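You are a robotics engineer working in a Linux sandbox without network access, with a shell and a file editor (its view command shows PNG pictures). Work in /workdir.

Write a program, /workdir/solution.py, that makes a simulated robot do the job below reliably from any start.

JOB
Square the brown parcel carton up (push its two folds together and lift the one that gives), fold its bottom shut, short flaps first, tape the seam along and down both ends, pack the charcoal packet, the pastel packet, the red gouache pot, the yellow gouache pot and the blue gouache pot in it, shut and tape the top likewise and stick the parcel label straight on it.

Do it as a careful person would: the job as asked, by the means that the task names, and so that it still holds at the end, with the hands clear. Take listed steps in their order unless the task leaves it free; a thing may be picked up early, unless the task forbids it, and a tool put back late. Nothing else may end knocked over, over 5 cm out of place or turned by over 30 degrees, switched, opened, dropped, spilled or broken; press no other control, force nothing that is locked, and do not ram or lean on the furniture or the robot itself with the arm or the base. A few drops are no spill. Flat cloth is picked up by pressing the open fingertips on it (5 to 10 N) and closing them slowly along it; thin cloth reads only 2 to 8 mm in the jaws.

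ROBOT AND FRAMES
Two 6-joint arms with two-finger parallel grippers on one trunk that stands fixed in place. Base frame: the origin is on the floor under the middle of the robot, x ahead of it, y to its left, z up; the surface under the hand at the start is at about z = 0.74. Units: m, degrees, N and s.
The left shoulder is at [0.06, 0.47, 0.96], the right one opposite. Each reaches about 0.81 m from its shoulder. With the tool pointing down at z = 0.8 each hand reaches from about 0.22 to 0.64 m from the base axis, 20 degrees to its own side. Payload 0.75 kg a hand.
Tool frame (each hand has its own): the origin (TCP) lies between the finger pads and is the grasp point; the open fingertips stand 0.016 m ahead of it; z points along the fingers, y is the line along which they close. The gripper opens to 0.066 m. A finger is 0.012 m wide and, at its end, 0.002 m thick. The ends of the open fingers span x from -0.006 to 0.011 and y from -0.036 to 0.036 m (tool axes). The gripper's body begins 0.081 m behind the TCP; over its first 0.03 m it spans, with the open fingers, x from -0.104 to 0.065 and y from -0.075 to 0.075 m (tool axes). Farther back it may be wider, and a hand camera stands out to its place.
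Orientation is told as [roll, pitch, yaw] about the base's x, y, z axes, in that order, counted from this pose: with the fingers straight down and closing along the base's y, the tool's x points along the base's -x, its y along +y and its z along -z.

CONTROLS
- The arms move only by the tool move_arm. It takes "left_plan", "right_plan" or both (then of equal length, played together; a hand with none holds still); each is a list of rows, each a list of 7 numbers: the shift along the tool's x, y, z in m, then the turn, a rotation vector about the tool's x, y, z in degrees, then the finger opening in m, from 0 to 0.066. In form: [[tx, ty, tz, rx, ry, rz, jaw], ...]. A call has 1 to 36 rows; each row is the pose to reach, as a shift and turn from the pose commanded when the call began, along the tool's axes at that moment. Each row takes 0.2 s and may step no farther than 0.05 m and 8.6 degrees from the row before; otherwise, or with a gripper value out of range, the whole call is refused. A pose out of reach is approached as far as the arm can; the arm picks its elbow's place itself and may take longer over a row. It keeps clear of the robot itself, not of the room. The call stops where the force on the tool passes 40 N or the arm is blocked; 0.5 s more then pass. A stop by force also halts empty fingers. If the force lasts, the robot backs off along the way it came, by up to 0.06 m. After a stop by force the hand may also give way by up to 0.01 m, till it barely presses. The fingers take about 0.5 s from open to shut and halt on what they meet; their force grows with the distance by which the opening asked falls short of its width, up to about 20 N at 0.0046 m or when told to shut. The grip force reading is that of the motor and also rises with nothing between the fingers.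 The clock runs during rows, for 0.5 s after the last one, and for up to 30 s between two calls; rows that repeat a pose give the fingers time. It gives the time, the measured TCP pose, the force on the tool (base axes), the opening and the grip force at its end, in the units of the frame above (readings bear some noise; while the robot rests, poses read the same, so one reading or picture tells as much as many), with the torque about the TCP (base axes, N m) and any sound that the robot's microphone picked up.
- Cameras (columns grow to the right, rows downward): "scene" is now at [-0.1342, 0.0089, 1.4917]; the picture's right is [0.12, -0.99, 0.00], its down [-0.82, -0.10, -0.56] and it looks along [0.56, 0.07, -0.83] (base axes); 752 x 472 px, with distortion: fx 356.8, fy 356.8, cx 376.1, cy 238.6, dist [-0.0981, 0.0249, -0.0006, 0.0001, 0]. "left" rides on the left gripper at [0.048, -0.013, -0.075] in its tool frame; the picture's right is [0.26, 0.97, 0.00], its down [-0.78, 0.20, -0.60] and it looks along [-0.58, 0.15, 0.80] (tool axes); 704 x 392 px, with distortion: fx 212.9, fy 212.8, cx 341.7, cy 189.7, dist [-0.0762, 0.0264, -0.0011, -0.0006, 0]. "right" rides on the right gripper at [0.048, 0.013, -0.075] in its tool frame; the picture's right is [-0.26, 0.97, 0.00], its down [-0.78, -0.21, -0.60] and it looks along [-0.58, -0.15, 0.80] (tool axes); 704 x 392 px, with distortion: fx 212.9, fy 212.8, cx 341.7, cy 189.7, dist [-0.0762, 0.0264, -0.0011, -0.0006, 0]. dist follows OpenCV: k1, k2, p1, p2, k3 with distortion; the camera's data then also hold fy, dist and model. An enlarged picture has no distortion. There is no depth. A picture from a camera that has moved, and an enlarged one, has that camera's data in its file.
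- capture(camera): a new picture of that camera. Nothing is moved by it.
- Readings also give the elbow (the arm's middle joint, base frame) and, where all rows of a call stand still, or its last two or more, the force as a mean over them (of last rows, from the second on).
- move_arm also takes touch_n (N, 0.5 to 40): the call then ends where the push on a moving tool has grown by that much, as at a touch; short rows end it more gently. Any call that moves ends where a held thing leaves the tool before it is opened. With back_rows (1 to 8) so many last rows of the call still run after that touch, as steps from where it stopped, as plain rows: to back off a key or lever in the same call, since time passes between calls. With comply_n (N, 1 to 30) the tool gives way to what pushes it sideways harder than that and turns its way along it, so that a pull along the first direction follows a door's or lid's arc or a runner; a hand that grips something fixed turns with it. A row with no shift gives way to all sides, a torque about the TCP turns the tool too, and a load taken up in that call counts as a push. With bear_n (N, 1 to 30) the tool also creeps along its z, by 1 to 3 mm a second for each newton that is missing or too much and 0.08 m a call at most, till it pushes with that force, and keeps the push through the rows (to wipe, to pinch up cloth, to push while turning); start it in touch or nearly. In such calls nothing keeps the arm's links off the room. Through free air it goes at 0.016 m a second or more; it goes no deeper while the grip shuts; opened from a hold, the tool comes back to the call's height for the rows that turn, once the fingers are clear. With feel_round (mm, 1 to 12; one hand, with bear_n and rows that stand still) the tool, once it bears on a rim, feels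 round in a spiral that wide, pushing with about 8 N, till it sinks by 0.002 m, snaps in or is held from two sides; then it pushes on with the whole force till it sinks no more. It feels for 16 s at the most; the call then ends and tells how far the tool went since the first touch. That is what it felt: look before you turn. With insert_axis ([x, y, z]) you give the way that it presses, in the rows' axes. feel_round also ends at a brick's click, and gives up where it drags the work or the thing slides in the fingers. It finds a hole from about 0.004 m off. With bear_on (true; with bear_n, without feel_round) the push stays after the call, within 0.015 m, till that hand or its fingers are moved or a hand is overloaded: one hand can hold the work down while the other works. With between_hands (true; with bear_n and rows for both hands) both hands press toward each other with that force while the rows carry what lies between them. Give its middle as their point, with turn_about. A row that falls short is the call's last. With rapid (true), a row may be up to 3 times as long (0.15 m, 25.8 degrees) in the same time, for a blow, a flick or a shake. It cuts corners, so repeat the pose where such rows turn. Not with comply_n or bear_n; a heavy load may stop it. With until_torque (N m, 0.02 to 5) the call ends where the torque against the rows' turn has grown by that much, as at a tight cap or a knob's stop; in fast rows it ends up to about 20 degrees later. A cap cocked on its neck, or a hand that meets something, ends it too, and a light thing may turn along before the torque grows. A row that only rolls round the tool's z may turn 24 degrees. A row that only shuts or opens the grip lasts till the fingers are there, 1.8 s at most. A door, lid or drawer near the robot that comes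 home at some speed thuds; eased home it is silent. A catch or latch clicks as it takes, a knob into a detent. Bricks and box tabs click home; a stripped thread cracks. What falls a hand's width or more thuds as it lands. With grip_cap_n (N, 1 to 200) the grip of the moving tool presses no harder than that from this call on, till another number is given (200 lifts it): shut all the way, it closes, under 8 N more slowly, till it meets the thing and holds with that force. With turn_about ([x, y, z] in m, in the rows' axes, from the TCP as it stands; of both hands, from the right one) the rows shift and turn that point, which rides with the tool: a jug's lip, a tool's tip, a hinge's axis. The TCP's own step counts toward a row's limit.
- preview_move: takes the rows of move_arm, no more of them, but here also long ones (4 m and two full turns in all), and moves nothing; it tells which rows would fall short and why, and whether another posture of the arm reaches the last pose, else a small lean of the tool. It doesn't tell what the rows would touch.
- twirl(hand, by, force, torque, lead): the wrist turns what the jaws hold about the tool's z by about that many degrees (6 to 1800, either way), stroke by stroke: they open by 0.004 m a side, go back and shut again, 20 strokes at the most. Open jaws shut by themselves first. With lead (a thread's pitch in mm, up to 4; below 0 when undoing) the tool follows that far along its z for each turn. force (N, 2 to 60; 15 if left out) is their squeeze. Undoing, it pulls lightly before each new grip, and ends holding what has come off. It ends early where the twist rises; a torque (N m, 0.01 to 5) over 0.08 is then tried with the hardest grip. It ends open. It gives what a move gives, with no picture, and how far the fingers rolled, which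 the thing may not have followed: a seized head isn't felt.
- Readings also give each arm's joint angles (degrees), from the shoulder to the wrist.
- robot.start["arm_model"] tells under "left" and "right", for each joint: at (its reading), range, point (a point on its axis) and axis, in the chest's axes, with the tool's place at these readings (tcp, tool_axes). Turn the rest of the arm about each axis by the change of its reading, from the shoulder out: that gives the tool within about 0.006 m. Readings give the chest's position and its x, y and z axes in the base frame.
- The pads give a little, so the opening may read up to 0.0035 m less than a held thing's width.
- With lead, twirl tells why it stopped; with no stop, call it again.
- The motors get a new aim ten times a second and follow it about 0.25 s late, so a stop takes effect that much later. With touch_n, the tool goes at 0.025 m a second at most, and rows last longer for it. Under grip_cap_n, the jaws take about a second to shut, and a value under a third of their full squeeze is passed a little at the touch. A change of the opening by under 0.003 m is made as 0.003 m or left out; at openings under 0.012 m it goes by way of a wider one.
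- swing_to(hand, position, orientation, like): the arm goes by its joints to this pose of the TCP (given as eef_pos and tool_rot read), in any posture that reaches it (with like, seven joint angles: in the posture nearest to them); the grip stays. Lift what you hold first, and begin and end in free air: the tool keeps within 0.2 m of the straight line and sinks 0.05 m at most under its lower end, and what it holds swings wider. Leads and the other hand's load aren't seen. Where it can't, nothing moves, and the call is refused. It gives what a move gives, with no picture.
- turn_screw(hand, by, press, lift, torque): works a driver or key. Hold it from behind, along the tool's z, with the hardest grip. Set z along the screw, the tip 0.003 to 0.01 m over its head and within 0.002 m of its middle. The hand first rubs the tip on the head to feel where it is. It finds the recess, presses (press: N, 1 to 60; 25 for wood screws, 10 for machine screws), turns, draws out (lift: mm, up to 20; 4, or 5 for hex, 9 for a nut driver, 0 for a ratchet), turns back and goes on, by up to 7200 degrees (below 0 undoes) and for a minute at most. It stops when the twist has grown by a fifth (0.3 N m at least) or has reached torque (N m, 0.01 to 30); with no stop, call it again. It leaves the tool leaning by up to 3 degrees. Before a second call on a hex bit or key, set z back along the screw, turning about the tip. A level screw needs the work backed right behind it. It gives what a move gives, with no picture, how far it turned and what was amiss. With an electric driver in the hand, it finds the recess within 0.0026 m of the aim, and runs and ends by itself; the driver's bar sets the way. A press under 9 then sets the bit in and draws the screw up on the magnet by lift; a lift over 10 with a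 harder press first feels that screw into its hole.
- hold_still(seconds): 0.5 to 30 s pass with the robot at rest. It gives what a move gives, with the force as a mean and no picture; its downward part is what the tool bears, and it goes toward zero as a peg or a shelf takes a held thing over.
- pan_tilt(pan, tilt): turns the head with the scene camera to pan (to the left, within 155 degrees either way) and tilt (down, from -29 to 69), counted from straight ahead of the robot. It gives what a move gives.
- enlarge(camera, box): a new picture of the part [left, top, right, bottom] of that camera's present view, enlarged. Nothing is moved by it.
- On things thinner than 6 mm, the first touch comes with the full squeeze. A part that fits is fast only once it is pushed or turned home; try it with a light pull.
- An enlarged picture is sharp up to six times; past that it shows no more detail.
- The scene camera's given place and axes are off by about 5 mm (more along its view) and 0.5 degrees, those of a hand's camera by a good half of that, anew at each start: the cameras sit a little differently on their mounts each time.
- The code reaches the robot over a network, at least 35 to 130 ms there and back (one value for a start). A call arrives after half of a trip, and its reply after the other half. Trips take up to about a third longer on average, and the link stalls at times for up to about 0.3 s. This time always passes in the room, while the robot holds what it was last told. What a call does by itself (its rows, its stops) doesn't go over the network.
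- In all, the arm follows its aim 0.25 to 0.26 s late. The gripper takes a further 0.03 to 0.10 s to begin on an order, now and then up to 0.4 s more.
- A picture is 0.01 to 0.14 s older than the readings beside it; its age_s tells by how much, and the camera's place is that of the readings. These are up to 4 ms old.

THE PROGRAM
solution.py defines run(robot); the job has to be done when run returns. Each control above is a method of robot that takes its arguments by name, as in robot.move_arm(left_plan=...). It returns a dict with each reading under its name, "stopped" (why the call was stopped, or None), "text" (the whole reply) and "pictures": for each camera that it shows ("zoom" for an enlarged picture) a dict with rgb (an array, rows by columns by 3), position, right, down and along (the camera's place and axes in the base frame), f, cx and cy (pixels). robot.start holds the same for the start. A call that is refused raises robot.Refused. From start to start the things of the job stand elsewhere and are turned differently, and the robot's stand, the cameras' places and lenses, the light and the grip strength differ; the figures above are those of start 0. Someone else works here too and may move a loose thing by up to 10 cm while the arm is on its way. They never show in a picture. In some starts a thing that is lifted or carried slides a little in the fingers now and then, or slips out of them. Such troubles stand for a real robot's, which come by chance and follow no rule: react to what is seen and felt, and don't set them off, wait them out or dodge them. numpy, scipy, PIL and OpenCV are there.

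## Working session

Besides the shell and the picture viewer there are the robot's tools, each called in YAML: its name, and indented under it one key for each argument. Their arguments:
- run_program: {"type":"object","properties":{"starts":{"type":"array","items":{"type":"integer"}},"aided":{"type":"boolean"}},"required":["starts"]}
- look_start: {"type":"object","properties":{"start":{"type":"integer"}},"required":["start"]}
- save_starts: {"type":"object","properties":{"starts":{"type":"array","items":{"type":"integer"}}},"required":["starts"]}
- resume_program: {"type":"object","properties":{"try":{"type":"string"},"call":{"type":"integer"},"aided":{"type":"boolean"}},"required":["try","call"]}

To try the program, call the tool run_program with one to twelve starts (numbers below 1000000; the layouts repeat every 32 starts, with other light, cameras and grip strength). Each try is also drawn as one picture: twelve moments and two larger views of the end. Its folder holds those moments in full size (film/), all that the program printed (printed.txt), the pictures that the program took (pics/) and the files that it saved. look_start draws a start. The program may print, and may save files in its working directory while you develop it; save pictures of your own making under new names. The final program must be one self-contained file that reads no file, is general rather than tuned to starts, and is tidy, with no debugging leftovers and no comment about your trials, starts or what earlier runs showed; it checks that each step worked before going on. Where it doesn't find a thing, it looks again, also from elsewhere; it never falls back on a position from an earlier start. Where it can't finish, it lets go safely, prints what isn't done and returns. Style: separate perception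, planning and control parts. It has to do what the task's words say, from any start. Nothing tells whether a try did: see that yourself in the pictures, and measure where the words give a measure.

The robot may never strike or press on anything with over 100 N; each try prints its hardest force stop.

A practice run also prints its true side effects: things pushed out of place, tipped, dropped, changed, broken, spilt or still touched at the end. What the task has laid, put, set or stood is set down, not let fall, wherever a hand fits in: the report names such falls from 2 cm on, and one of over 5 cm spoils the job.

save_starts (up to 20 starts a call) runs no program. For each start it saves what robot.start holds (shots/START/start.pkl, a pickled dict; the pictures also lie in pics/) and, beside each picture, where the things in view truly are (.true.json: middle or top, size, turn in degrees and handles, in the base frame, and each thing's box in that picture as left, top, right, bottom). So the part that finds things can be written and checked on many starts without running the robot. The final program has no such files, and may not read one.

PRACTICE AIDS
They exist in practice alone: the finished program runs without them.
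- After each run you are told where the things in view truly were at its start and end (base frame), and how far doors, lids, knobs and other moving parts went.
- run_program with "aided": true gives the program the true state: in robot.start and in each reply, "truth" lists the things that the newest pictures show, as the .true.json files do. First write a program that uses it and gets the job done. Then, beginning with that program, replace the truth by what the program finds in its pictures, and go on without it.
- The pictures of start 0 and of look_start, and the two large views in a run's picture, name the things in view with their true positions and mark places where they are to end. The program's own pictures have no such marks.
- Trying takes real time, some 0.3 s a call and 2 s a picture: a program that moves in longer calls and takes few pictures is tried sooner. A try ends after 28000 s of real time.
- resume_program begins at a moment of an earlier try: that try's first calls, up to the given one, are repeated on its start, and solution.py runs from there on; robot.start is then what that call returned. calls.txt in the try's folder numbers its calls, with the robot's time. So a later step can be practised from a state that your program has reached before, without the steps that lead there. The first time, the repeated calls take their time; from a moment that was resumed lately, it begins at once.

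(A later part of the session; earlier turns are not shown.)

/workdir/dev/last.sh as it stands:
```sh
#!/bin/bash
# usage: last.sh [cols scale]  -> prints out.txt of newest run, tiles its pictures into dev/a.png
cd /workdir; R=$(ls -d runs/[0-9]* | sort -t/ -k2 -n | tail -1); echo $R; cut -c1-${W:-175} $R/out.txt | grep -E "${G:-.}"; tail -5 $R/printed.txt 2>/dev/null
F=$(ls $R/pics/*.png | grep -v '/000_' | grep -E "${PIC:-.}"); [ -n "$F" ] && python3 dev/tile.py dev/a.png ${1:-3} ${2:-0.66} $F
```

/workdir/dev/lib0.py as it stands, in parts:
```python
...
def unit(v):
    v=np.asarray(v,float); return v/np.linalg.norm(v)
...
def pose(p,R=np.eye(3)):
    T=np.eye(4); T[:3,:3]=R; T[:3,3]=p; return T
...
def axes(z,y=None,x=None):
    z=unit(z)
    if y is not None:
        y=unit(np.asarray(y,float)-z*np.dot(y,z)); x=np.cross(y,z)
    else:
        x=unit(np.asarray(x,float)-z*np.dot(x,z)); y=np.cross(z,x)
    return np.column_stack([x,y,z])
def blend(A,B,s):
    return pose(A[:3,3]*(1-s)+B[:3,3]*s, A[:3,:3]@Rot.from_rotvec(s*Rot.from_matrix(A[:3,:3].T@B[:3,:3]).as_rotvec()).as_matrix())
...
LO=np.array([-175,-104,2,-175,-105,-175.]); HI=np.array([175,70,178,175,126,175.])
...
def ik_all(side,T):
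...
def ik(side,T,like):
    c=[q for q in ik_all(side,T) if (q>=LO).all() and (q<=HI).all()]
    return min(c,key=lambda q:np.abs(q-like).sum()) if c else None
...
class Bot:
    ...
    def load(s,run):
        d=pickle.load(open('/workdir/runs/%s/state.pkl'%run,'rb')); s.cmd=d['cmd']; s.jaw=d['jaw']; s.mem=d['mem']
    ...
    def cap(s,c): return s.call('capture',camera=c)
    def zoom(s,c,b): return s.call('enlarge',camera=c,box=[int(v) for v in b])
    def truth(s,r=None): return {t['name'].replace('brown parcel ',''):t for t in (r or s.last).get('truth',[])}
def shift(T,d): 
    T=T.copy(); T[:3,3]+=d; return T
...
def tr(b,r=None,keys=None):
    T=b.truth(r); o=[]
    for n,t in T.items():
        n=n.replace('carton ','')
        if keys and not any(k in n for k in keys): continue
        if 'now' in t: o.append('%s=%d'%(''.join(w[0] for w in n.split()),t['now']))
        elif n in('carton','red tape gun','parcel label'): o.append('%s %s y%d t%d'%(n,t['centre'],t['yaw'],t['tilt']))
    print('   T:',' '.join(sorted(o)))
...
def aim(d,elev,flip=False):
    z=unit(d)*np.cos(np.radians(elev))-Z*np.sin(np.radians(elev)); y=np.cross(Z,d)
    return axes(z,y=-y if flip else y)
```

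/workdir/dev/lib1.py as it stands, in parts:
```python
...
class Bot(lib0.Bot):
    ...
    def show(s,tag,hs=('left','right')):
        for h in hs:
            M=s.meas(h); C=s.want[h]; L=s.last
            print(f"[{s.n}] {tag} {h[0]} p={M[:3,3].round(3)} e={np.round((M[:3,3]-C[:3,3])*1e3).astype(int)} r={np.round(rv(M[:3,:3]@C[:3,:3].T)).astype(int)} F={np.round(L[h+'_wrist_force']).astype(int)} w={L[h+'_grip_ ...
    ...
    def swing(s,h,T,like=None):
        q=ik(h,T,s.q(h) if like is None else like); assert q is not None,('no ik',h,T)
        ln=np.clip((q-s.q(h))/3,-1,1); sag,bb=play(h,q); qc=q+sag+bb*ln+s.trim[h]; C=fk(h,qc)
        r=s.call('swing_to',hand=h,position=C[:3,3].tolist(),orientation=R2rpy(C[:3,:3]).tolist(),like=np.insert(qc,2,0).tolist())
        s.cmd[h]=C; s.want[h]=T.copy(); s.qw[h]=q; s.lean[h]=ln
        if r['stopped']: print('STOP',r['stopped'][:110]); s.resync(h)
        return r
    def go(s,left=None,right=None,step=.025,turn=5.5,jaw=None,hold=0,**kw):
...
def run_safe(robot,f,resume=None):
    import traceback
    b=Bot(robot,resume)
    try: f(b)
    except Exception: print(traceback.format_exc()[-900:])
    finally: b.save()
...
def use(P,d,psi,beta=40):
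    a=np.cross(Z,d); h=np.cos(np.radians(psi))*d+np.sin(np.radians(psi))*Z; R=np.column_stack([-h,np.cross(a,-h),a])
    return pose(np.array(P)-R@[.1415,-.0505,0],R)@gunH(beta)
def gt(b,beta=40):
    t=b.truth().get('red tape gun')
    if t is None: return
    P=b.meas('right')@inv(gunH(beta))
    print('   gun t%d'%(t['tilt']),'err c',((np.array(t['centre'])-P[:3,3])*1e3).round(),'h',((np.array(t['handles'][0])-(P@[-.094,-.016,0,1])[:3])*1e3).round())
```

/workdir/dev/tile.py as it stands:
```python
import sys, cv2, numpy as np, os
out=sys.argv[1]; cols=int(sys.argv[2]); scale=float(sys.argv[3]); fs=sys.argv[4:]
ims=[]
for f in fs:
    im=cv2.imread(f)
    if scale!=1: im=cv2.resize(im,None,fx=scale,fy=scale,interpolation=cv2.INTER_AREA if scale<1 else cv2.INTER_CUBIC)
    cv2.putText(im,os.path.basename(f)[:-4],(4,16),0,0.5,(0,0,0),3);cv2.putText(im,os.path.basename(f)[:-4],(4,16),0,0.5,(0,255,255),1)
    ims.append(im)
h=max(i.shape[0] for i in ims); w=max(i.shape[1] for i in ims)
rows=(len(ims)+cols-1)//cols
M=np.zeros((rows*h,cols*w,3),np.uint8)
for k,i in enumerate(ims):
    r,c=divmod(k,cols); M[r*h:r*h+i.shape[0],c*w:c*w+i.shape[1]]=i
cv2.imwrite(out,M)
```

View /workdir/dev/a.png

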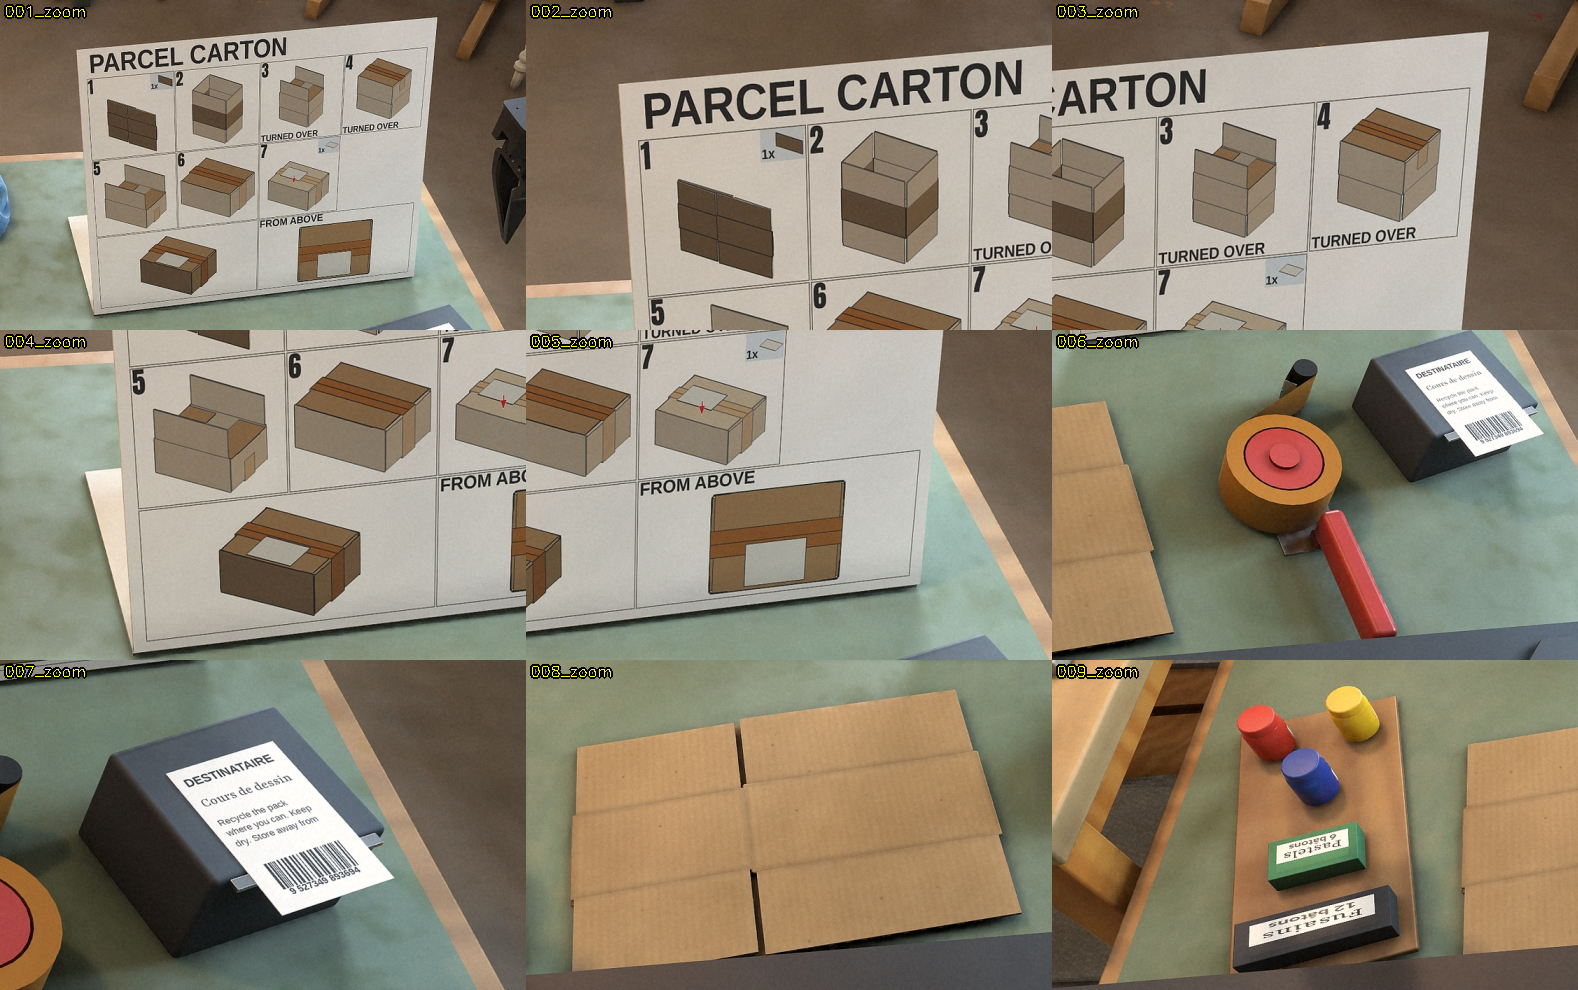

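View /workdir/dev/b.png

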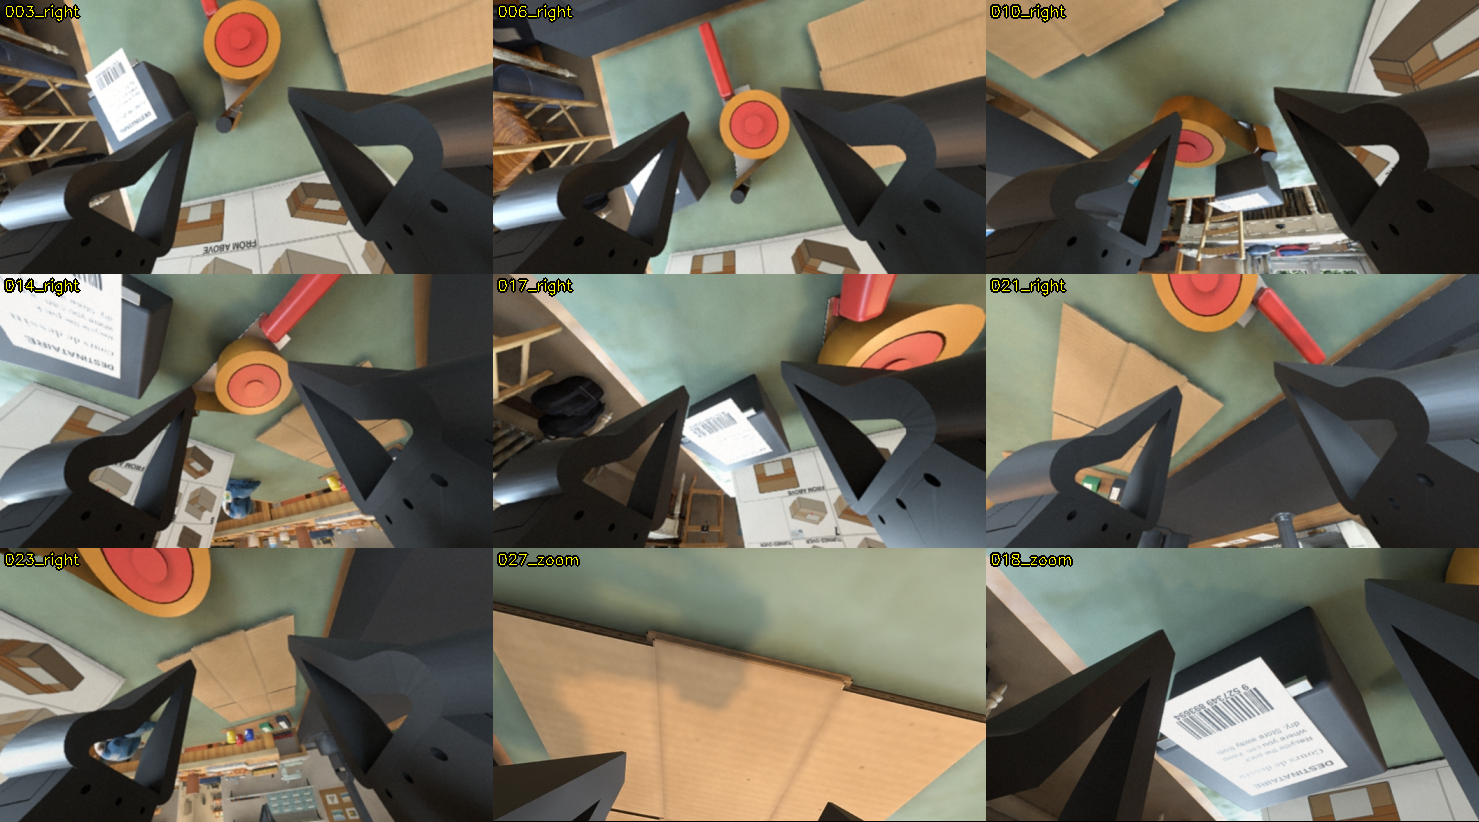

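```bash
cd /workdir; python3 - <<'E'
import cv2,numpy as np
def c(f,b,s):
    im=cv2.imread(f)[b[1]:b[3],b[0]:b[2]]; return cv2.resize(im,(520,520),interpolation=cv2.INTER_CUBIC)
o=[c('runs/003_start3/pics/006_zoom.png',(230,20,450,240),1)]
for f in ['004','007','011','015']:
    im=cv2.imread('runs/004_start3/pics/%s_zoom.png'%f); print(im.shape); o.append(cv2.resize(im,(int(520*im.shape[1]/im.shape[0]),520)))
a=np.hstack(o[:2]); b=np.hstack(o[2:4]); w=max(a.shape[1],b.shape[1])
p=lambda x:np.pad(x,((0,0),(0,w-x.shape[1]),(0,0)))
cv2.imwrite('dev/a.png',np.vstack([p(a),p(b)]))
E
```

```text
(390, 704, 3)
(390, 704, 3)
(390, 704, 3)
(390, 704, 3)
```

View /workdir/dev/a.png

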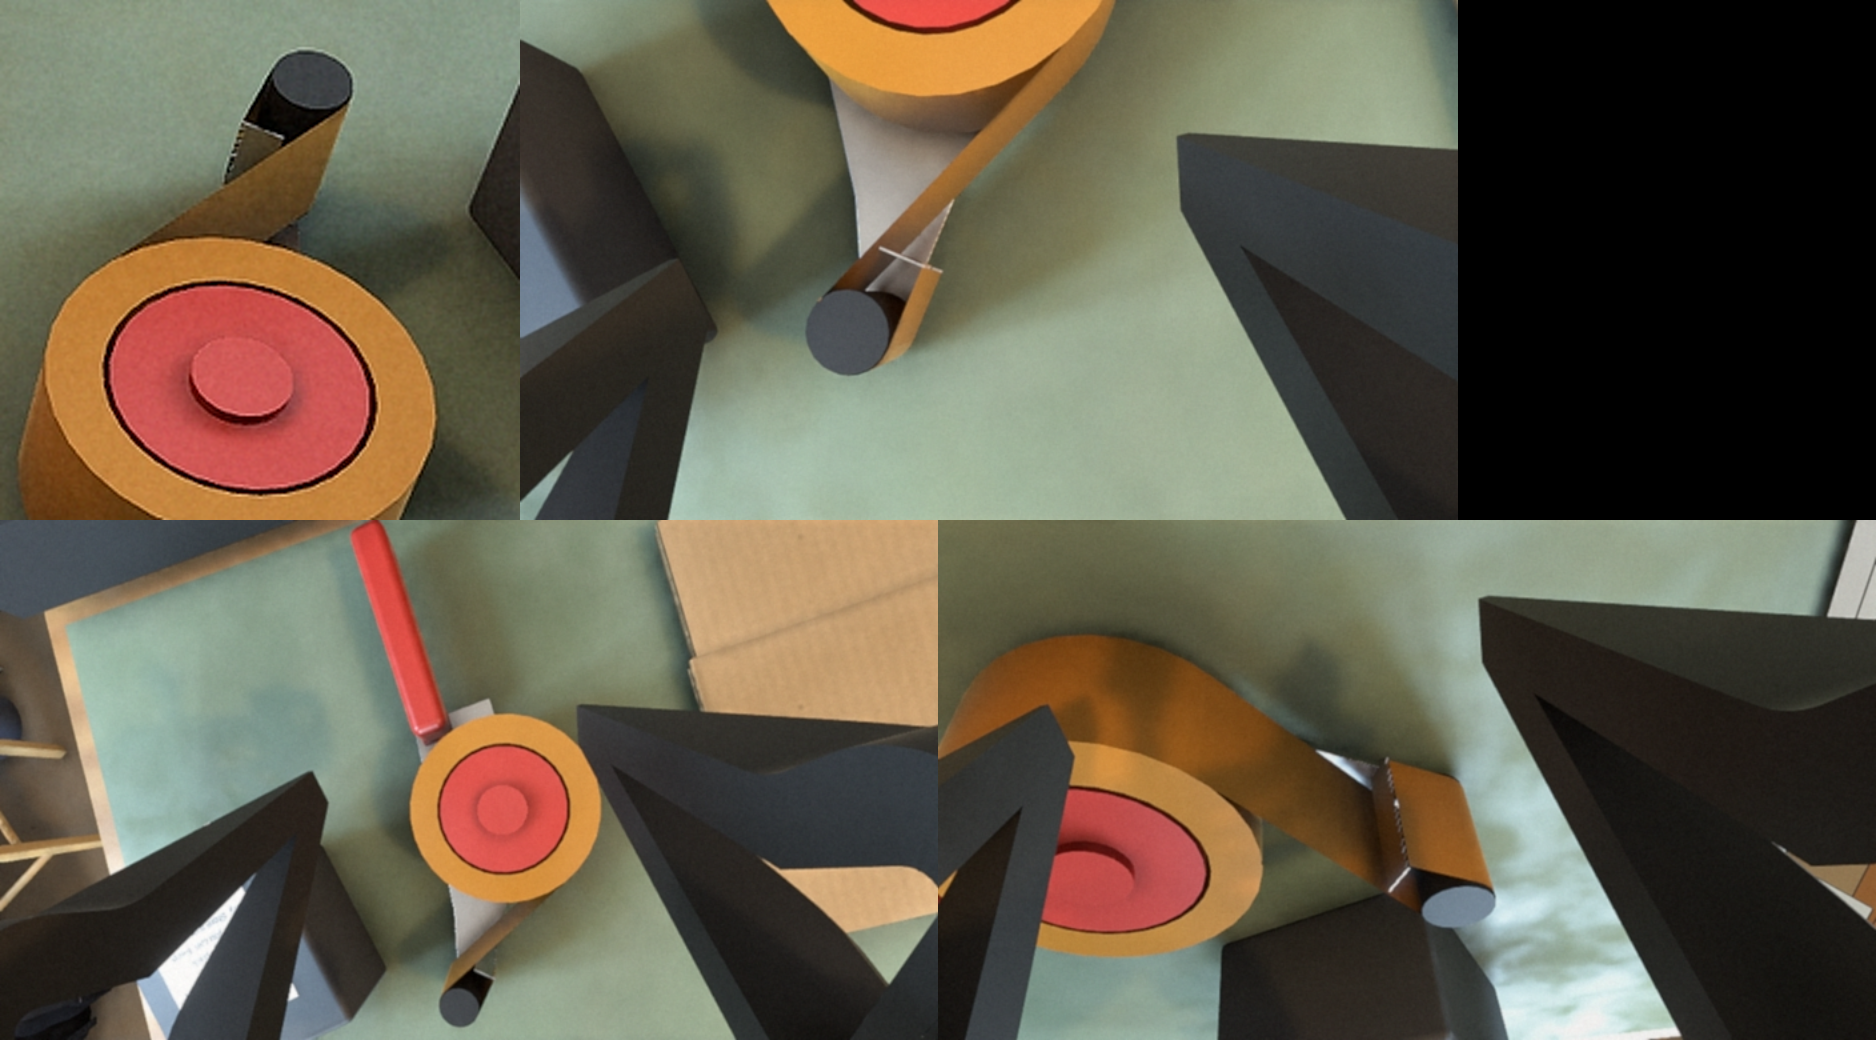

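```bash
cd /workdir; cat > solution.py <<'E'
import sys; sys.path.insert(0,'/workdir/dev')
from lib1 import *
def main(b):
    d=-X; R=['right']; box=[290,190,450,320]
    P=np.array([.31,-.17,.84]); b.go(right=use(P,d,85)); b.show('aside',R); gt(b)
    b.zoom('scene',box)
    P=np.array([.44,-.06,.80]); b.go(right=[use([.40,-.12,.83],d,60),use(P,d,55)]); b.show('over',R); gt(b)
    for z in (.768,.758,.748,.740):
        P[2]=z; b.go(right=use(P,d,55),step=.01,hold=2); b.show('z%.3f'%z,R); gt(b)
    b.zoom('scene',box)
    for k in range(2):
        P=P+.04*d; b.go(right=use(P,d,55),step=.01); b.show('run',R); gt(b)
    b.zoom('scene',box)
    P[2]=.80; b.go(right=use(P,d,55),step=.01); b.show('up',R); gt(b)
    b.cap('left')
    P=P+[0,-.08,.03]; b.go(right=use(P,d,55),step=.01); b.show('aside',R); gt(b)
    b.zoom('scene',box); b.cap('left')
def run(robot): run_safe(robot,main,(12,23))
E
```

```text
(no output)
```

resume_program:
  try: "012_start3"
  call: 23
  aided: true

```text
start 3: the program ran to its end; ended at 41 s after 16 calls; force stops 0; side effects: wj carton left is still touched; wj gun is still touched; picture: runs/013_start3/film.png
truly, at the start (base frame, m): brown parcel carton middle [0.348, 0.133, 0.742], turned -85.0 degrees; charcoal packet middle [0.249, 0.374, 0.76], turned 102.0 degrees; brown parcel carton inside top [0.303, 0.129, 0.828], turned -85.0 degrees; pastel packet middle [0.332, 0.392, 0.759], turned 102.0 degrees; red gouache pot middle [0.484, 0.471, 0.774], turned 102.0 degrees; yellow gouache pot middle [0.503, 0.383, 0.774], turned 102.0 degrees; blue gouache pot middle [0.42, 0.411, 0.774], turned 102.0 degrees; parcel label middle [0.424, -0.48, 0.815], turned -74.0 degrees; label feeder middle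 [0.449, -0.473, 0.777], turned -74.0 degrees; red tape gun middle [0.353, -0.305, 0.769], turned 6.0 degrees; parcel goods board middle [0.371, 0.4, 0.744], turned 102.0 degrees; brown parcel carton left top flap middle [0.434, 0.176, 0.749], turned to 0.0 degrees (shut 90.0, open 0.0); carton leaflet middle [0.718, -0.321, 0.873], turned -86.0 degrees; small canvas middle [0.63, 0.72, 0.869], turned -3.0 degrees; brown parcel carton left wall middle [0.345, 0.168, 0.749], turned to 2.0 degrees (shut 90.0, open 0.0); brown parcel carton front top flap middle [0.441, 0.141, 0.742], turned to 0.0 degrees (shut 90.0, open 0.0)
truly, at the end (base frame, m): brown parcel carton middle [0.351, 0.13, 0.742], turned -85.0 degrees; charcoal packet middle [0.249, 0.374, 0.76], turned 102.0 degrees; brown parcel carton inside top [0.306, 0.126, 0.828], turned -85.0 degrees; pastel packet middle [0.332, 0.392, 0.759], turned 102.0 degrees; red gouache pot middle [0.484, 0.471, 0.774], turned 102.0 degrees; yellow gouache pot middle [0.503, 0.383, 0.774], turned 102.0 degrees; blue gouache pot middle [0.42, 0.411, 0.774], turned 102.0 degrees; parcel label middle [0.424, -0.48, 0.815], turned -74.0 degrees; brown parcel carton left wall middle [0.348, 0.165, 0.749], turned to 2.0 degrees (shut 90.0, open 0.0); red tape gun middle [0.324, -0.131, 0.973], turned 3.0 degrees; brown parcel carton front bottom flap middle [0.257, 0.122, 0.742], turned to 0.0 degrees (shut 90.0, open 0.0); brown parcel carton left bottom flap middle [0.258, 0.158, 0.749], turned to 0.0 degrees (shut 90.0, open 0.0); brown parcel carton front top flap middle [0.444, 0.138, 0.742], turned to 0.0 degrees (shut 90.0, open 0.0); brown parcel carton left top flap middle [0.437, 0.173, 0.749], turned to 0.0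 degrees (shut 90.0, open 0.0); brown parcel carton back wall middle [0.365, -0.039, 0.752], turned to 178.0 degrees (shut 90.0, open 0.0); brown parcel carton back bottom flap middle [0.271, -0.047, 0.752], turned to 0.0 degrees (shut 90.0, open 0.0)
truly, parts that move: brown parcel carton left top flap turns from 90 (shut) to 0 (open) degrees: 0 at the start, 0 to 0 on the way, 0 at the end; brown parcel carton left wall turns from 90 (shut) to 0 (open) degrees: 2 at the start, 2 to 2 on the way, 2 at the end; brown parcel carton front top flap turns from 90 (shut) to 0 (open) degrees: 0 at the start, 0 to 0 on the way, 0 at the end; brown parcel carton right bottom flap turns from 90 (shut) to 0 (open) degrees: -0 at the start, -0 to -0 on the way, -0 at the end; brown parcel carton right wall turns from 90 (shut) to 0 (open) degrees: 2 at the start, 2 to 2 on the way, 2 at the end; brown parcel carton back bottom flap turns from 90 (shut) to 0 (open) degrees: 0 at the start, 0 to 0 on the way, 0 at the end; brown parcel carton back wall turns from 90 (shut) to 0 (open) degrees: 178 at the start, 178 to 178 on the way, 178 at the end; brown parcel carton back top flap turns from 90 (shut) to 0 (open) degrees: 0 at the start, 0 to 0 on the way, 0 at the end
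```

```bash
cd /workdir; dev/last.sh 3 0.7
```

```text
runs/013_start3
[24] aside r p=[ 0.327 -0.162  1.035] e=[-1  4 -1] r=[0 0 0] F=[ 9  8 -3] w=21.7 g=33 q=[ 31  -8 118  54  51  90] 
   gun t92 err c [2. 7. 5.] h [3. 2. 4.]
[26] over r p=[ 0.355 -0.056  0.978] e=[-2  0  0] r=[0 1 0] F=[-5 -9 -1] w=21.7 g=32 q=[ 49   7 117  94  13  36] 
   gun t92 err c [ 5.  7. -0.] h [6. 3. 0.]
[27] z0.768 r p=[ 0.358 -0.054  0.946] e=[0 2 0] r=[0 1 0] F=[1 1 1] w=21.7 g=34 q=[ 50  11 119 120  14  10] 
   gun t93 err c [6. 7. 1.] h [7. 3. 1.]
[28] z0.758 r p=[ 0.358 -0.052  0.942] e=[1 4 6] r=[ 0 -1  0] F=[0 2 5] w=21.7 g=33 q=[ 50  12 119 124  16   4] 
   gun t93 err c [7. 6. 2.] h [6. 2. 2.]
[29] z0.748 r p=[ 0.358 -0.05   0.939] e=[ 1  5 13] r=[ 1 -2  1] F=[0 1 8] w=21.7 g=33 q=[ 50  12 119 129  17  -2] 
   gun t93 err c [7. 6. 2.] h [7. 3. 1.]
[30] z0.740 r p=[ 0.359 -0.049  0.936] e=[ 1  7 17] r=[ 1 -3  1] F=[ 0  3 10] w=21.7 g=33 q=[ 50  13 120 133  18  -7] 
   gun t93 err c [7. 6. 4.] h [6. 4. 1.]
[32] run r p=[ 0.32  -0.051  0.934] e=[ 2  5 16] r=[ 1 -3  1] F=[6 6 0] w=21.7 g=33 q=[ 55  10 125 150  18 -21] 
   gun t93 err c [8. 6. 5.] h [6. 3. 1.]
[33] run r p=[ 0.28  -0.05   0.934] e=[ 3  6 15] r=[ 1 -3  1] F=[ 7  8 -1] w=21.7 g=34 q=[ 61   7 130 169  18 -36] 
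   gun t93 err c [9. 6. 5.] h [7. 4. 1.]
[35] up r p=[ 0.276 -0.053  0.973] e=[-2  3 -5] r=[0 1 0] F=[  4   0 -11] w=21.7 g=33 q=[ 61   0 127 148   5 -12] 
   gun t92 err c [6. 7. 1.] h [6. 3. 1.]
[37] aside r p=[ 0.277 -0.133  1.008] e=[ 0  3 -1] r=[0 1 0] F=[ 5 11 -4] w=21.7 g=32 q=[ 52 -16 136  79  11  52] 
   gun t92 err c [ 5.  7. -0.] h [ 5.  4. -1.]
```

View /workdir/dev/a.png

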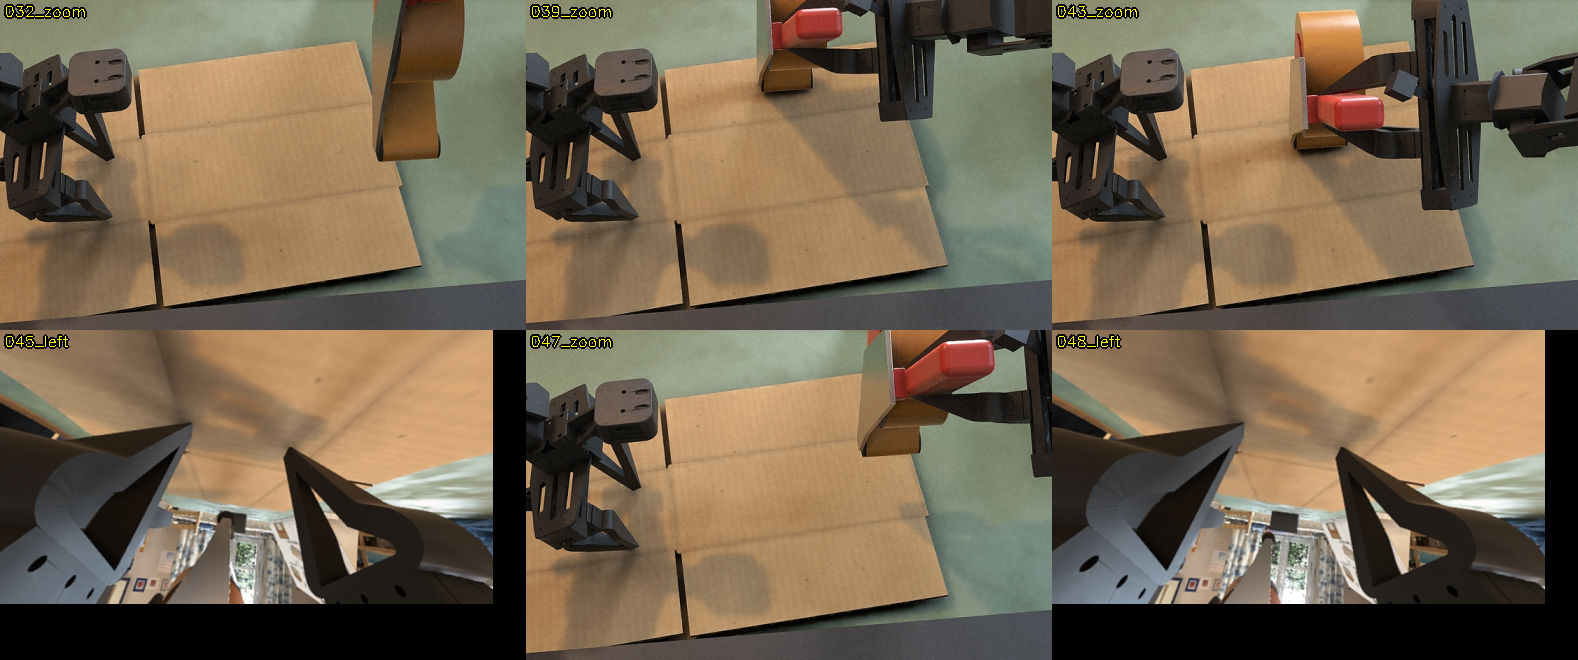

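```bash
cd /workdir
cat >> dev/lib1.py <<'E'
def vee(d,elev,side=1):
    """tool along d pitched down by elev, jaws closing in the vertical plane; side=+1: tool +y is the upper finger"""
    z=unit(d)*np.cos(np.radians(elev))-Z*np.sin(np.radians(elev)); return axes(z,y=side*(Z+1e-3*unit(d)))
def pt(P,R,loc): return pose(np.asarray(P)-R@np.asarray(loc,float),R)
def cs(a): return np.cos(np.radians(a)),np.sin(np.radians(a))
def check(h,Ts,like=None):
    """joint paths for each ik branch at the first pose"""
    out=[]
    for q in ik_all(h,Ts[0]):
        if not((q>=LO).all() and (q<=HI).all()): continue
        Q=[q]
        for A,B in zip(Ts[:-1],Ts[1:]):
            for s in np.linspace(0,1,6)[1:]:
                n=ik(h,blend(A,B,s),Q[-1]) if Q[-1] is not None else None
                Q.append(n)
        if any(x is None for x in Q): out.append((1e3,q,None)); continue
        Q=np.array(Q); out.append((abs(np.diff(Q,axis=0)).max() if len(Q)>1 else 0,q,Q))
    return sorted(out,key=lambda o:o[0])
E
cat > /tmp/t.py <<'E'
import sys; sys.path.insert(0,'/workdir/dev')
from lib1 import *
C=np.array([.348,.133,.742]); u=np.array([*cs(-85),0]); M=C+.12*u
for side in (1,-1):
    Ts=[]
    for th in range(0,126,5):
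        c,s=cs(th); R=vee(-u,np.interp(th,[0,45],[65,42]),side); Ts.append(pt(M+.15*(c*u+s*Z),R,[.0025,-side*.033,.016]))
    for j,q,Q in check('right',Ts): print(side,round(j,1),q.round(),None if Q is None else (Q[-1].round(),abs(Q[:,4]).min().round()))
E
python3 /tmp/t.py; for i in $(seq 0 15); do python3 - <<E
import json,glob
d=json.load(open(glob.glob('shots/$i/pics/*scene.true.json')[0])); d=d if isinstance(d,list) else d['things']
print($i,[(t['name'][20:],t['now']) for t in d if 'wall' in t['name']])
E
done
```

```text
1 0.8 [ 41.  34. 103.  39.  33.   4.] (array([55., 43., 68., 48., 40., 20.]), np.float64(33.0))
-1 0.8 [  41.   34.  105. -141.  -33.    4.] (array([  55.,   42.,   69., -131.,  -39.,   19.]), np.float64(33.0))
0 [('back wall', 178.0), ('left wall', 2.0)]
1 [('back wall', 178.0), ('left wall', 2.0)]
2 [('back wall', 178.0), ('left wall', 2.0)]
3 [('left wall', 2.0)]
4 [('left wall', 2.0)]
5 [('back wall', 178.0), ('left wall', 2.0)]
6 [('back wall', 178.0), ('left wall', 2.0)]
7 [('back wall', 178.0), ('left wall', 2.0)]
8 [('back wall', 178.0), ('left wall', 2.0)]
9 [('back wall', 178.0), ('left wall', 2.0)]
10 [('back wall', 178.0), ('left wall', 2.0)]
11 [('back wall', 178.0), ('left wall', 2.0)]
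12 [('back wall', 178.0), ('left wall', 2.0)]
13 [('back wall', 178.0), ('left wall', 2.0)]
14 [('back wall', 178.0), ('left wall', 2.0)]
15 [('back wall', 178.0), ('left wall', 2.0)]
```

```bash
cd /workdir; cat > solution.py <<'E'
import sys; sys.path.insert(0,'/workdir/dev')
from lib1 import *
def main(b):
    t=b.truth()['carton']; C=np.array(t['centre']); C[2]=.74; u=np.array([*cs(t['yaw']),0]); A=C-.12*u; M=C+.12*u
    def right(th,pre=0.,back=0.):
        c,s=cs(th); e=np.interp(th,[10,45],[65,42]); R=vee(-u,e); w=c*u+s*Z; n=s*u-c*Z
        fold=M+.002*Z+.172*w+.002*n
        if th<=45: P=fold+np.interp(th,[0,20,45],[.005,.006,.03])*R[:,2]
        else: P=M+.002*Z+np.interp(th,[45,60,90,125],[.142,.13,.124,.115])*w+.003*n
        P=P-pre*w-back*R[:,2]; P[2]=max(P[2],.7415)
        return pt(P,R,[.0025,-.033,.016])
    def left(th,pre=0.):
        e=np.interp(th,[40,80],[80,45]); R=aim(u,e); h=.003+.017*cs(e)[0]
        return pt(A+h*Z+u*(pre+(h/np.tan(np.radians(th)) if th>40 else h*th/34)-.002),R,[-.006,0,.016])
    b.swing('left',shift(left(2,-.015),.05*Z)); b.swing('right',shift(right(2,-.01),.05*Z),like=np.array([41,34,103,39,33,4]))
    b.go(left=left(2,-.015),right=right(2,-.01),step=.015,hold=1); b.show('down')
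    b.go(left=left(2,.012),right=right(2,.002),step=.01,hold=1); b.show('pre'); tr(b)
    b.zoom('scene',[230,170,490,330])
    for ths in ([5,10,15,20],[25,30,35,40,45],[50,55,60,65],[70,75,80,85]):
        b.go(left=[left(a,np.interp(a,[10,45],[.012,.002])) for a in ths],right=[right(a,np.interp(a,[10,30],[.002,0])) for a in ths]); b.show('th%d'%ths[-1]); tr(b,keys=['wall'])
    b.zoom('scene',[230,130,490,330])
    for n,t in b.truth().items():
        if 'wall' in n or n=='carton': print(n,{k:t[k] for k in t if k in('centre','pivot','axis','now')})
    b.go(left=shift(b.want['left'],-.05*u+.03*Z)); b.show('loff'); tr(b,keys=['wall'])
    b.go(left=shift(b.want['left'],-.04*u+.10*Z))
    for top in (95,105,115,125):
        ths=list(range(90,top+1,5))
        b.go(right=[right(a) for a in ths]); b.show('th%d'%top,['right']); tr(b,keys=['wall'])
        b.go(right=[right(a,back=np.interp(a,[top-20,top],[.015,0])) for a in range(top,64,-5)]); b.show('rel',['right']); tr(b,keys=['wall'])
        b.go(right=[right(a) for a in range(70,90,5)])
    b.zoom('scene',[230,130,490,330])
def run(robot): run_safe(robot,main)
E
```

```text
(no output)
```

run_program:
  starts: [3]
  aided: true

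```text
start 3: the program ran to its end; ended at 38 s after 25 calls; force stops 1, the hardest at 40 N; side effects: none; picture: runs/014_start3/film.png
truly, at the start (base frame, m): brown parcel carton middle [0.348, 0.133, 0.742], turned -85.0 degrees; charcoal packet middle [0.249, 0.374, 0.76], turned 102.0 degrees; brown parcel carton inside top [0.303, 0.129, 0.828], turned -85.0 degrees; pastel packet middle [0.332, 0.392, 0.759], turned 102.0 degrees; red gouache pot middle [0.484, 0.471, 0.774], turned 102.0 degrees; yellow gouache pot middle [0.503, 0.383, 0.774], turned 102.0 degrees; blue gouache pot middle [0.42, 0.411, 0.774], turned 102.0 degrees; parcel label middle [0.424, -0.48, 0.815], turned -74.0 degrees; label feeder middle [0.449, -0.473, 0.777], turned -74.0 degrees; red tape gun middle [0.353, -0.305, 0.769], turned 6.0 degrees; parcel goods board middle [0.371, 0.4, 0.744], turned 102.0 degrees; brown parcel carton left top flap middle [0.434, 0.176, 0.749], turned to 0.0 degrees (shut 90.0, open 0.0); carton leaflet middle [0.718, -0.321, 0.873], turned -86.0 degrees; small canvas middle [0.63, 0.72, 0.869], turned -3.0 degrees; brown parcel carton left wall middle [0.345, 0.168, 0.749], turned to 2.0 degrees (shut 90.0, open 0.0); brown parcel carton front top flap middle [0.441, 0.141, 0.742], turned to 0.0 degrees (shut 90.0, open 0.0)
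truly, at the end (base frame, m): brown parcel carton middle [0.32, 0.222, 0.742], turned -83.0 degrees; charcoal packet middle [0.251, 0.433, 0.76], turned 96.0 degrees; brown parcel carton inside top [0.276, 0.217, 0.829], turned -83.0 degrees; pastel packet middle [0.335, 0.443, 0.759], turned 96.0 degrees; red gouache pot middle [0.495, 0.506, 0.774], turned 96.0 degrees; yellow gouache pot middle [0.504, 0.417, 0.774], turned 96.0 degrees; blue gouache pot middle [0.425, 0.453, 0.774], turned 96.0 degrees; parcel label middle [0.424, -0.48, 0.815], turned -74.0 degrees; brown parcel carton back wall middle [0.34, 0.054, 0.752], turned to 178.0 degrees (shut 90.0, open 0.0); parcel goods board middle [0.375, 0.448, 0.744], turned 96.0 degrees; brown parcel carton left wall middle [0.316, 0.257, 0.749], turned to 2.0 degrees (shut 90.0, open 0.0); brown parcel carton back top flap middle [0.433, 0.065, 0.751], turned to 0.3 degrees (shut 90.0, open 0.0); brown parcel carton left top flap middle [0.405, 0.268, 0.748], turned to 0.3 degrees (shut 90.0, open 0.0); brown parcel carton back bottom flap middle [0.246, 0.043, 0.752], turned to 0.1 degrees (shut 90.0, open 0.0); brown parcel carton left bottom flap middle [0.226, 0.247, 0.749], turned to -0.2 degrees (shut 90.0, open 0.0); brown parcel carton front top flap middle [0.413, 0.233, 0.742], turned to -0.0 degrees (shut 90.0, open 0.0)
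truly, parts that move: brown parcel carton left top flap turns from 90 (shut) to 0 (open) degrees: 0 at the start, 0 to 0.3 on the way, 0.3 at the end; brown parcel carton left wall turns from 90 (shut) to 0 (open) degrees: 2 at the start, 2 to 18.2 on the way, 2 at the end; brown parcel carton front top flap turns from 90 (shut) to 0 (open) degrees: 0 at the start, 0 to 0 on the way, -0 at the end; brown parcel carton left bottom flap turns from 90 (shut) to 0 (open) degrees: 0 at the start, -0.2 to 0 on the way, -0.2 at the end; brown parcel carton front bottom flap turns from 90 (shut) to 0 (open) degrees: 0 at the start, 0 to 0 on the way, 0 at the end; brown parcel carton right wall turns from 90 (shut) to 0 (open) degrees: 2 at the start, 2 to 18.2 on the way, 2 at the end; brown parcel carton back wall turns from 90 (shut) to 0 (open) degrees: 178 at the start, 161.8 to 178 on the way, 178 at the end; brown parcel carton right top flap turns from 90 (shut) to 0 (open) degrees: -0 at the start, -0 to -0 on the way, 0 at the end
```

```bash
cd /workdir; dev/last.sh 2 0.9 | head -40
```

```text
runs/014_start3
[3] down l p=[0.336 0.276 0.761] e=[ 0 -1  0] r=[0 0 0] F=[ 0 -1  4] w=66.1 g=0 q=[ 30  22 128  19  26 -72] 
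[3] down r p=[ 0.374 -0.142  0.771] e=[0 1 1] r=[0 0 0] F=[2 1 4] w=66.1 g=0 q=[ 37  32 108  41  33  -2] 
[4] pre l p=[0.337 0.255 0.759] e=[-1  4 -2] r=[0 1 0] F=[-9 10  3] w=66.1 g=0 q=[ 34  23 125  17  27 -66] 
[4] pre r p=[ 0.376 -0.133  0.769] e=[ 2 -2 -1] r=[0 0 0] F=[-3 -7  4] w=66.1 g=0 q=[ 38  33 106  40  33   1] 
   T: btf=0 bw=178 carton [0.348, 0.13, 0.742] y-85 t0 lbf=0 ltf=0 lw=2 parcel label [0.424, -0.48, 0.815] y-74 t0 rbf=0 rtf=0 rw=2
[6] th20 l p=[0.337 0.254 0.759] e=[ 0  4 -1] r=[0 1 1] F=[-3  7  3] w=65.8 g=0 q=[ 33  23 125  18  27 -66] 
[6] th20 r p=[ 0.376 -0.132  0.82 ] e=[ 3 -8 -4] r=[-1  0  0] F=[ 9  0 -5] w=66.1 g=0 q=[ 36  26 108  46  38  -4] 
   T: bw=178 lw=2 rw=2
[7] th45 l p=[0.338 0.256 0.76 ] e=[ 0  1 -1] r=[0 0 0] F=[ 8 -4 -7] w=66.1 g=0 q=[ 31  23 128  29  24 -80] 
[7] th45 r p=[ 0.369 -0.077  0.875] e=[ 0 -1 -2] r=[0 0 0] F=[-6 -5 -1] w=66.1 g=0 q=[ 37  25 107  69  42 -19] 
   T: bw=178 lw=2 rw=2
[8] th65 l p=[0.339 0.264 0.762] e=[ 2  3 -1] r=[0 0 0] F=[0 3 5] w=65.8 g=0 q=[  21   24  134   77   29 -135] 
[8] th65 r p=[ 0.374 -0.04   0.896] e=[ 9 -7  3] r=[ 0 -1 -1] F=[ -6 -17   5] w=66.1 g=0 q=[ 41  26 100  64  41 -10] 
   T: bw=178 lw=2 rw=2
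STOP stopped in row 4 (right hand): the force on the tool passed its limit at 40 N (the readings are from after the stop); the commanded pose is now the me
[9] th85 l p=[0.342 0.277 0.761] e=[0 0 0] r=[0 0 0] F=[-3  6  5] w=65.8 g=0 q=[  12   28  137   93   41 -158] S
[9] th85 r p=[ 0.391 -0.023  0.9  ] e=[0 0 0] r=[0 0 0] F=[7 3 1] w=66.1 g=0 q=[42 28 93 59 40 -2] S
   T: bw=161 lw=18 rw=18
carton {'centre': [0.35, 0.144, 0.783]}
carton right wall {'centre': [0.372, -0.037, 0.872], 'axis': [-0.99, -0.13, -0.02], 'pivot': [0.364, 0.031, 0.823], 'now': 18.2}
carton back wall {'centre': [0.366, 0.01, 0.888], 'axis': [-0.99, -0.13, -0.02], 'pivot': [0.38, -0.104, 0.924], 'now': 161.8}
carton left wall {'centre': [0.343, 0.191, 0.799], 'axis': [-0.99, -0.13, -0.02], 'pivot': [0.351, 0.122, 0.849], 'now': 18.2}
[11] loff l p=[0.343 0.323 0.797] e=[ 5 -4  5] r=[ 0 -1  0] F=[ 8 -1 -8] w=66.1 g=0 q=[   2   20  139   78   44 -152] 
[11] loff r p=[ 0.391 -0.022  0.901] e=[-1  1  0] r=[0 0 0] F=[ 5  4 -1] w=66.1 g=0 q=[42 28 93 59 40 -3] 
   T: bw=170 lw=9 rw=9
[13] th95 r p=[0.36  0.033 0.917] e=[ 0  1 17] r=[ 2 -1  0] F=[ -7 -12   2] w=66.1 g=0 q=[49 30 88 59 39  3] 
   T: bw=170 lw=9 rw=9
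[14] rel r p=[ 0.364 -0.041  0.916] e=[-2  3 13] r=[1 0 0] F=[ 8  9 -5] w=66.1 g=0 q=[ 41  23 101  65  42  -9] 
   T: bw=171 lw=8 rw=8
[16] th105 r p=[0.358 0.053 0.912] e=[ 1  1 18] r=[ 1 -1  0] F=[ -8 -14   2] w=66.1 g=0 q=[50 34 83 57 39  6] 
   T: bw=170 lw=9 rw=9
[17] rel r p=[ 0.364 -0.04   0.915] e=[-2  4 12] r=[1 0 0] F=[ 9 10 -4] w=66.1 g=0 q=[ 41  23 101  65  42  -9] 
   T: bw=171 lw=8 rw=8
[19] th115 r p=[0.357 0.072 0.903] e=[ 1  1 18] r=[ 1 -1  0] F=[ -8 -14   3] w=66.1 g=0 q=[52 37 79 56 38  8] 
   T: bw=170 lw=9 rw=9
[20] rel r p=[ 0.365 -0.041  0.916] e=[-1  3 13] r=[2 0 0] F=[ 8  9 -3] w=66.1 g=0 q=[ 41  23 101  65  42  -9] 
   T: bw=178 lw=2 rw=2
[22] th125 r p=[0.354 0.09  0.892] e=[-1  3 19] r=[ 1 -1  0] F=[ -7 -12   2] w=66.1 g=0 q=[53 40 75 55 37 10] 
   T: bw=178 lw=2 rw=2
```

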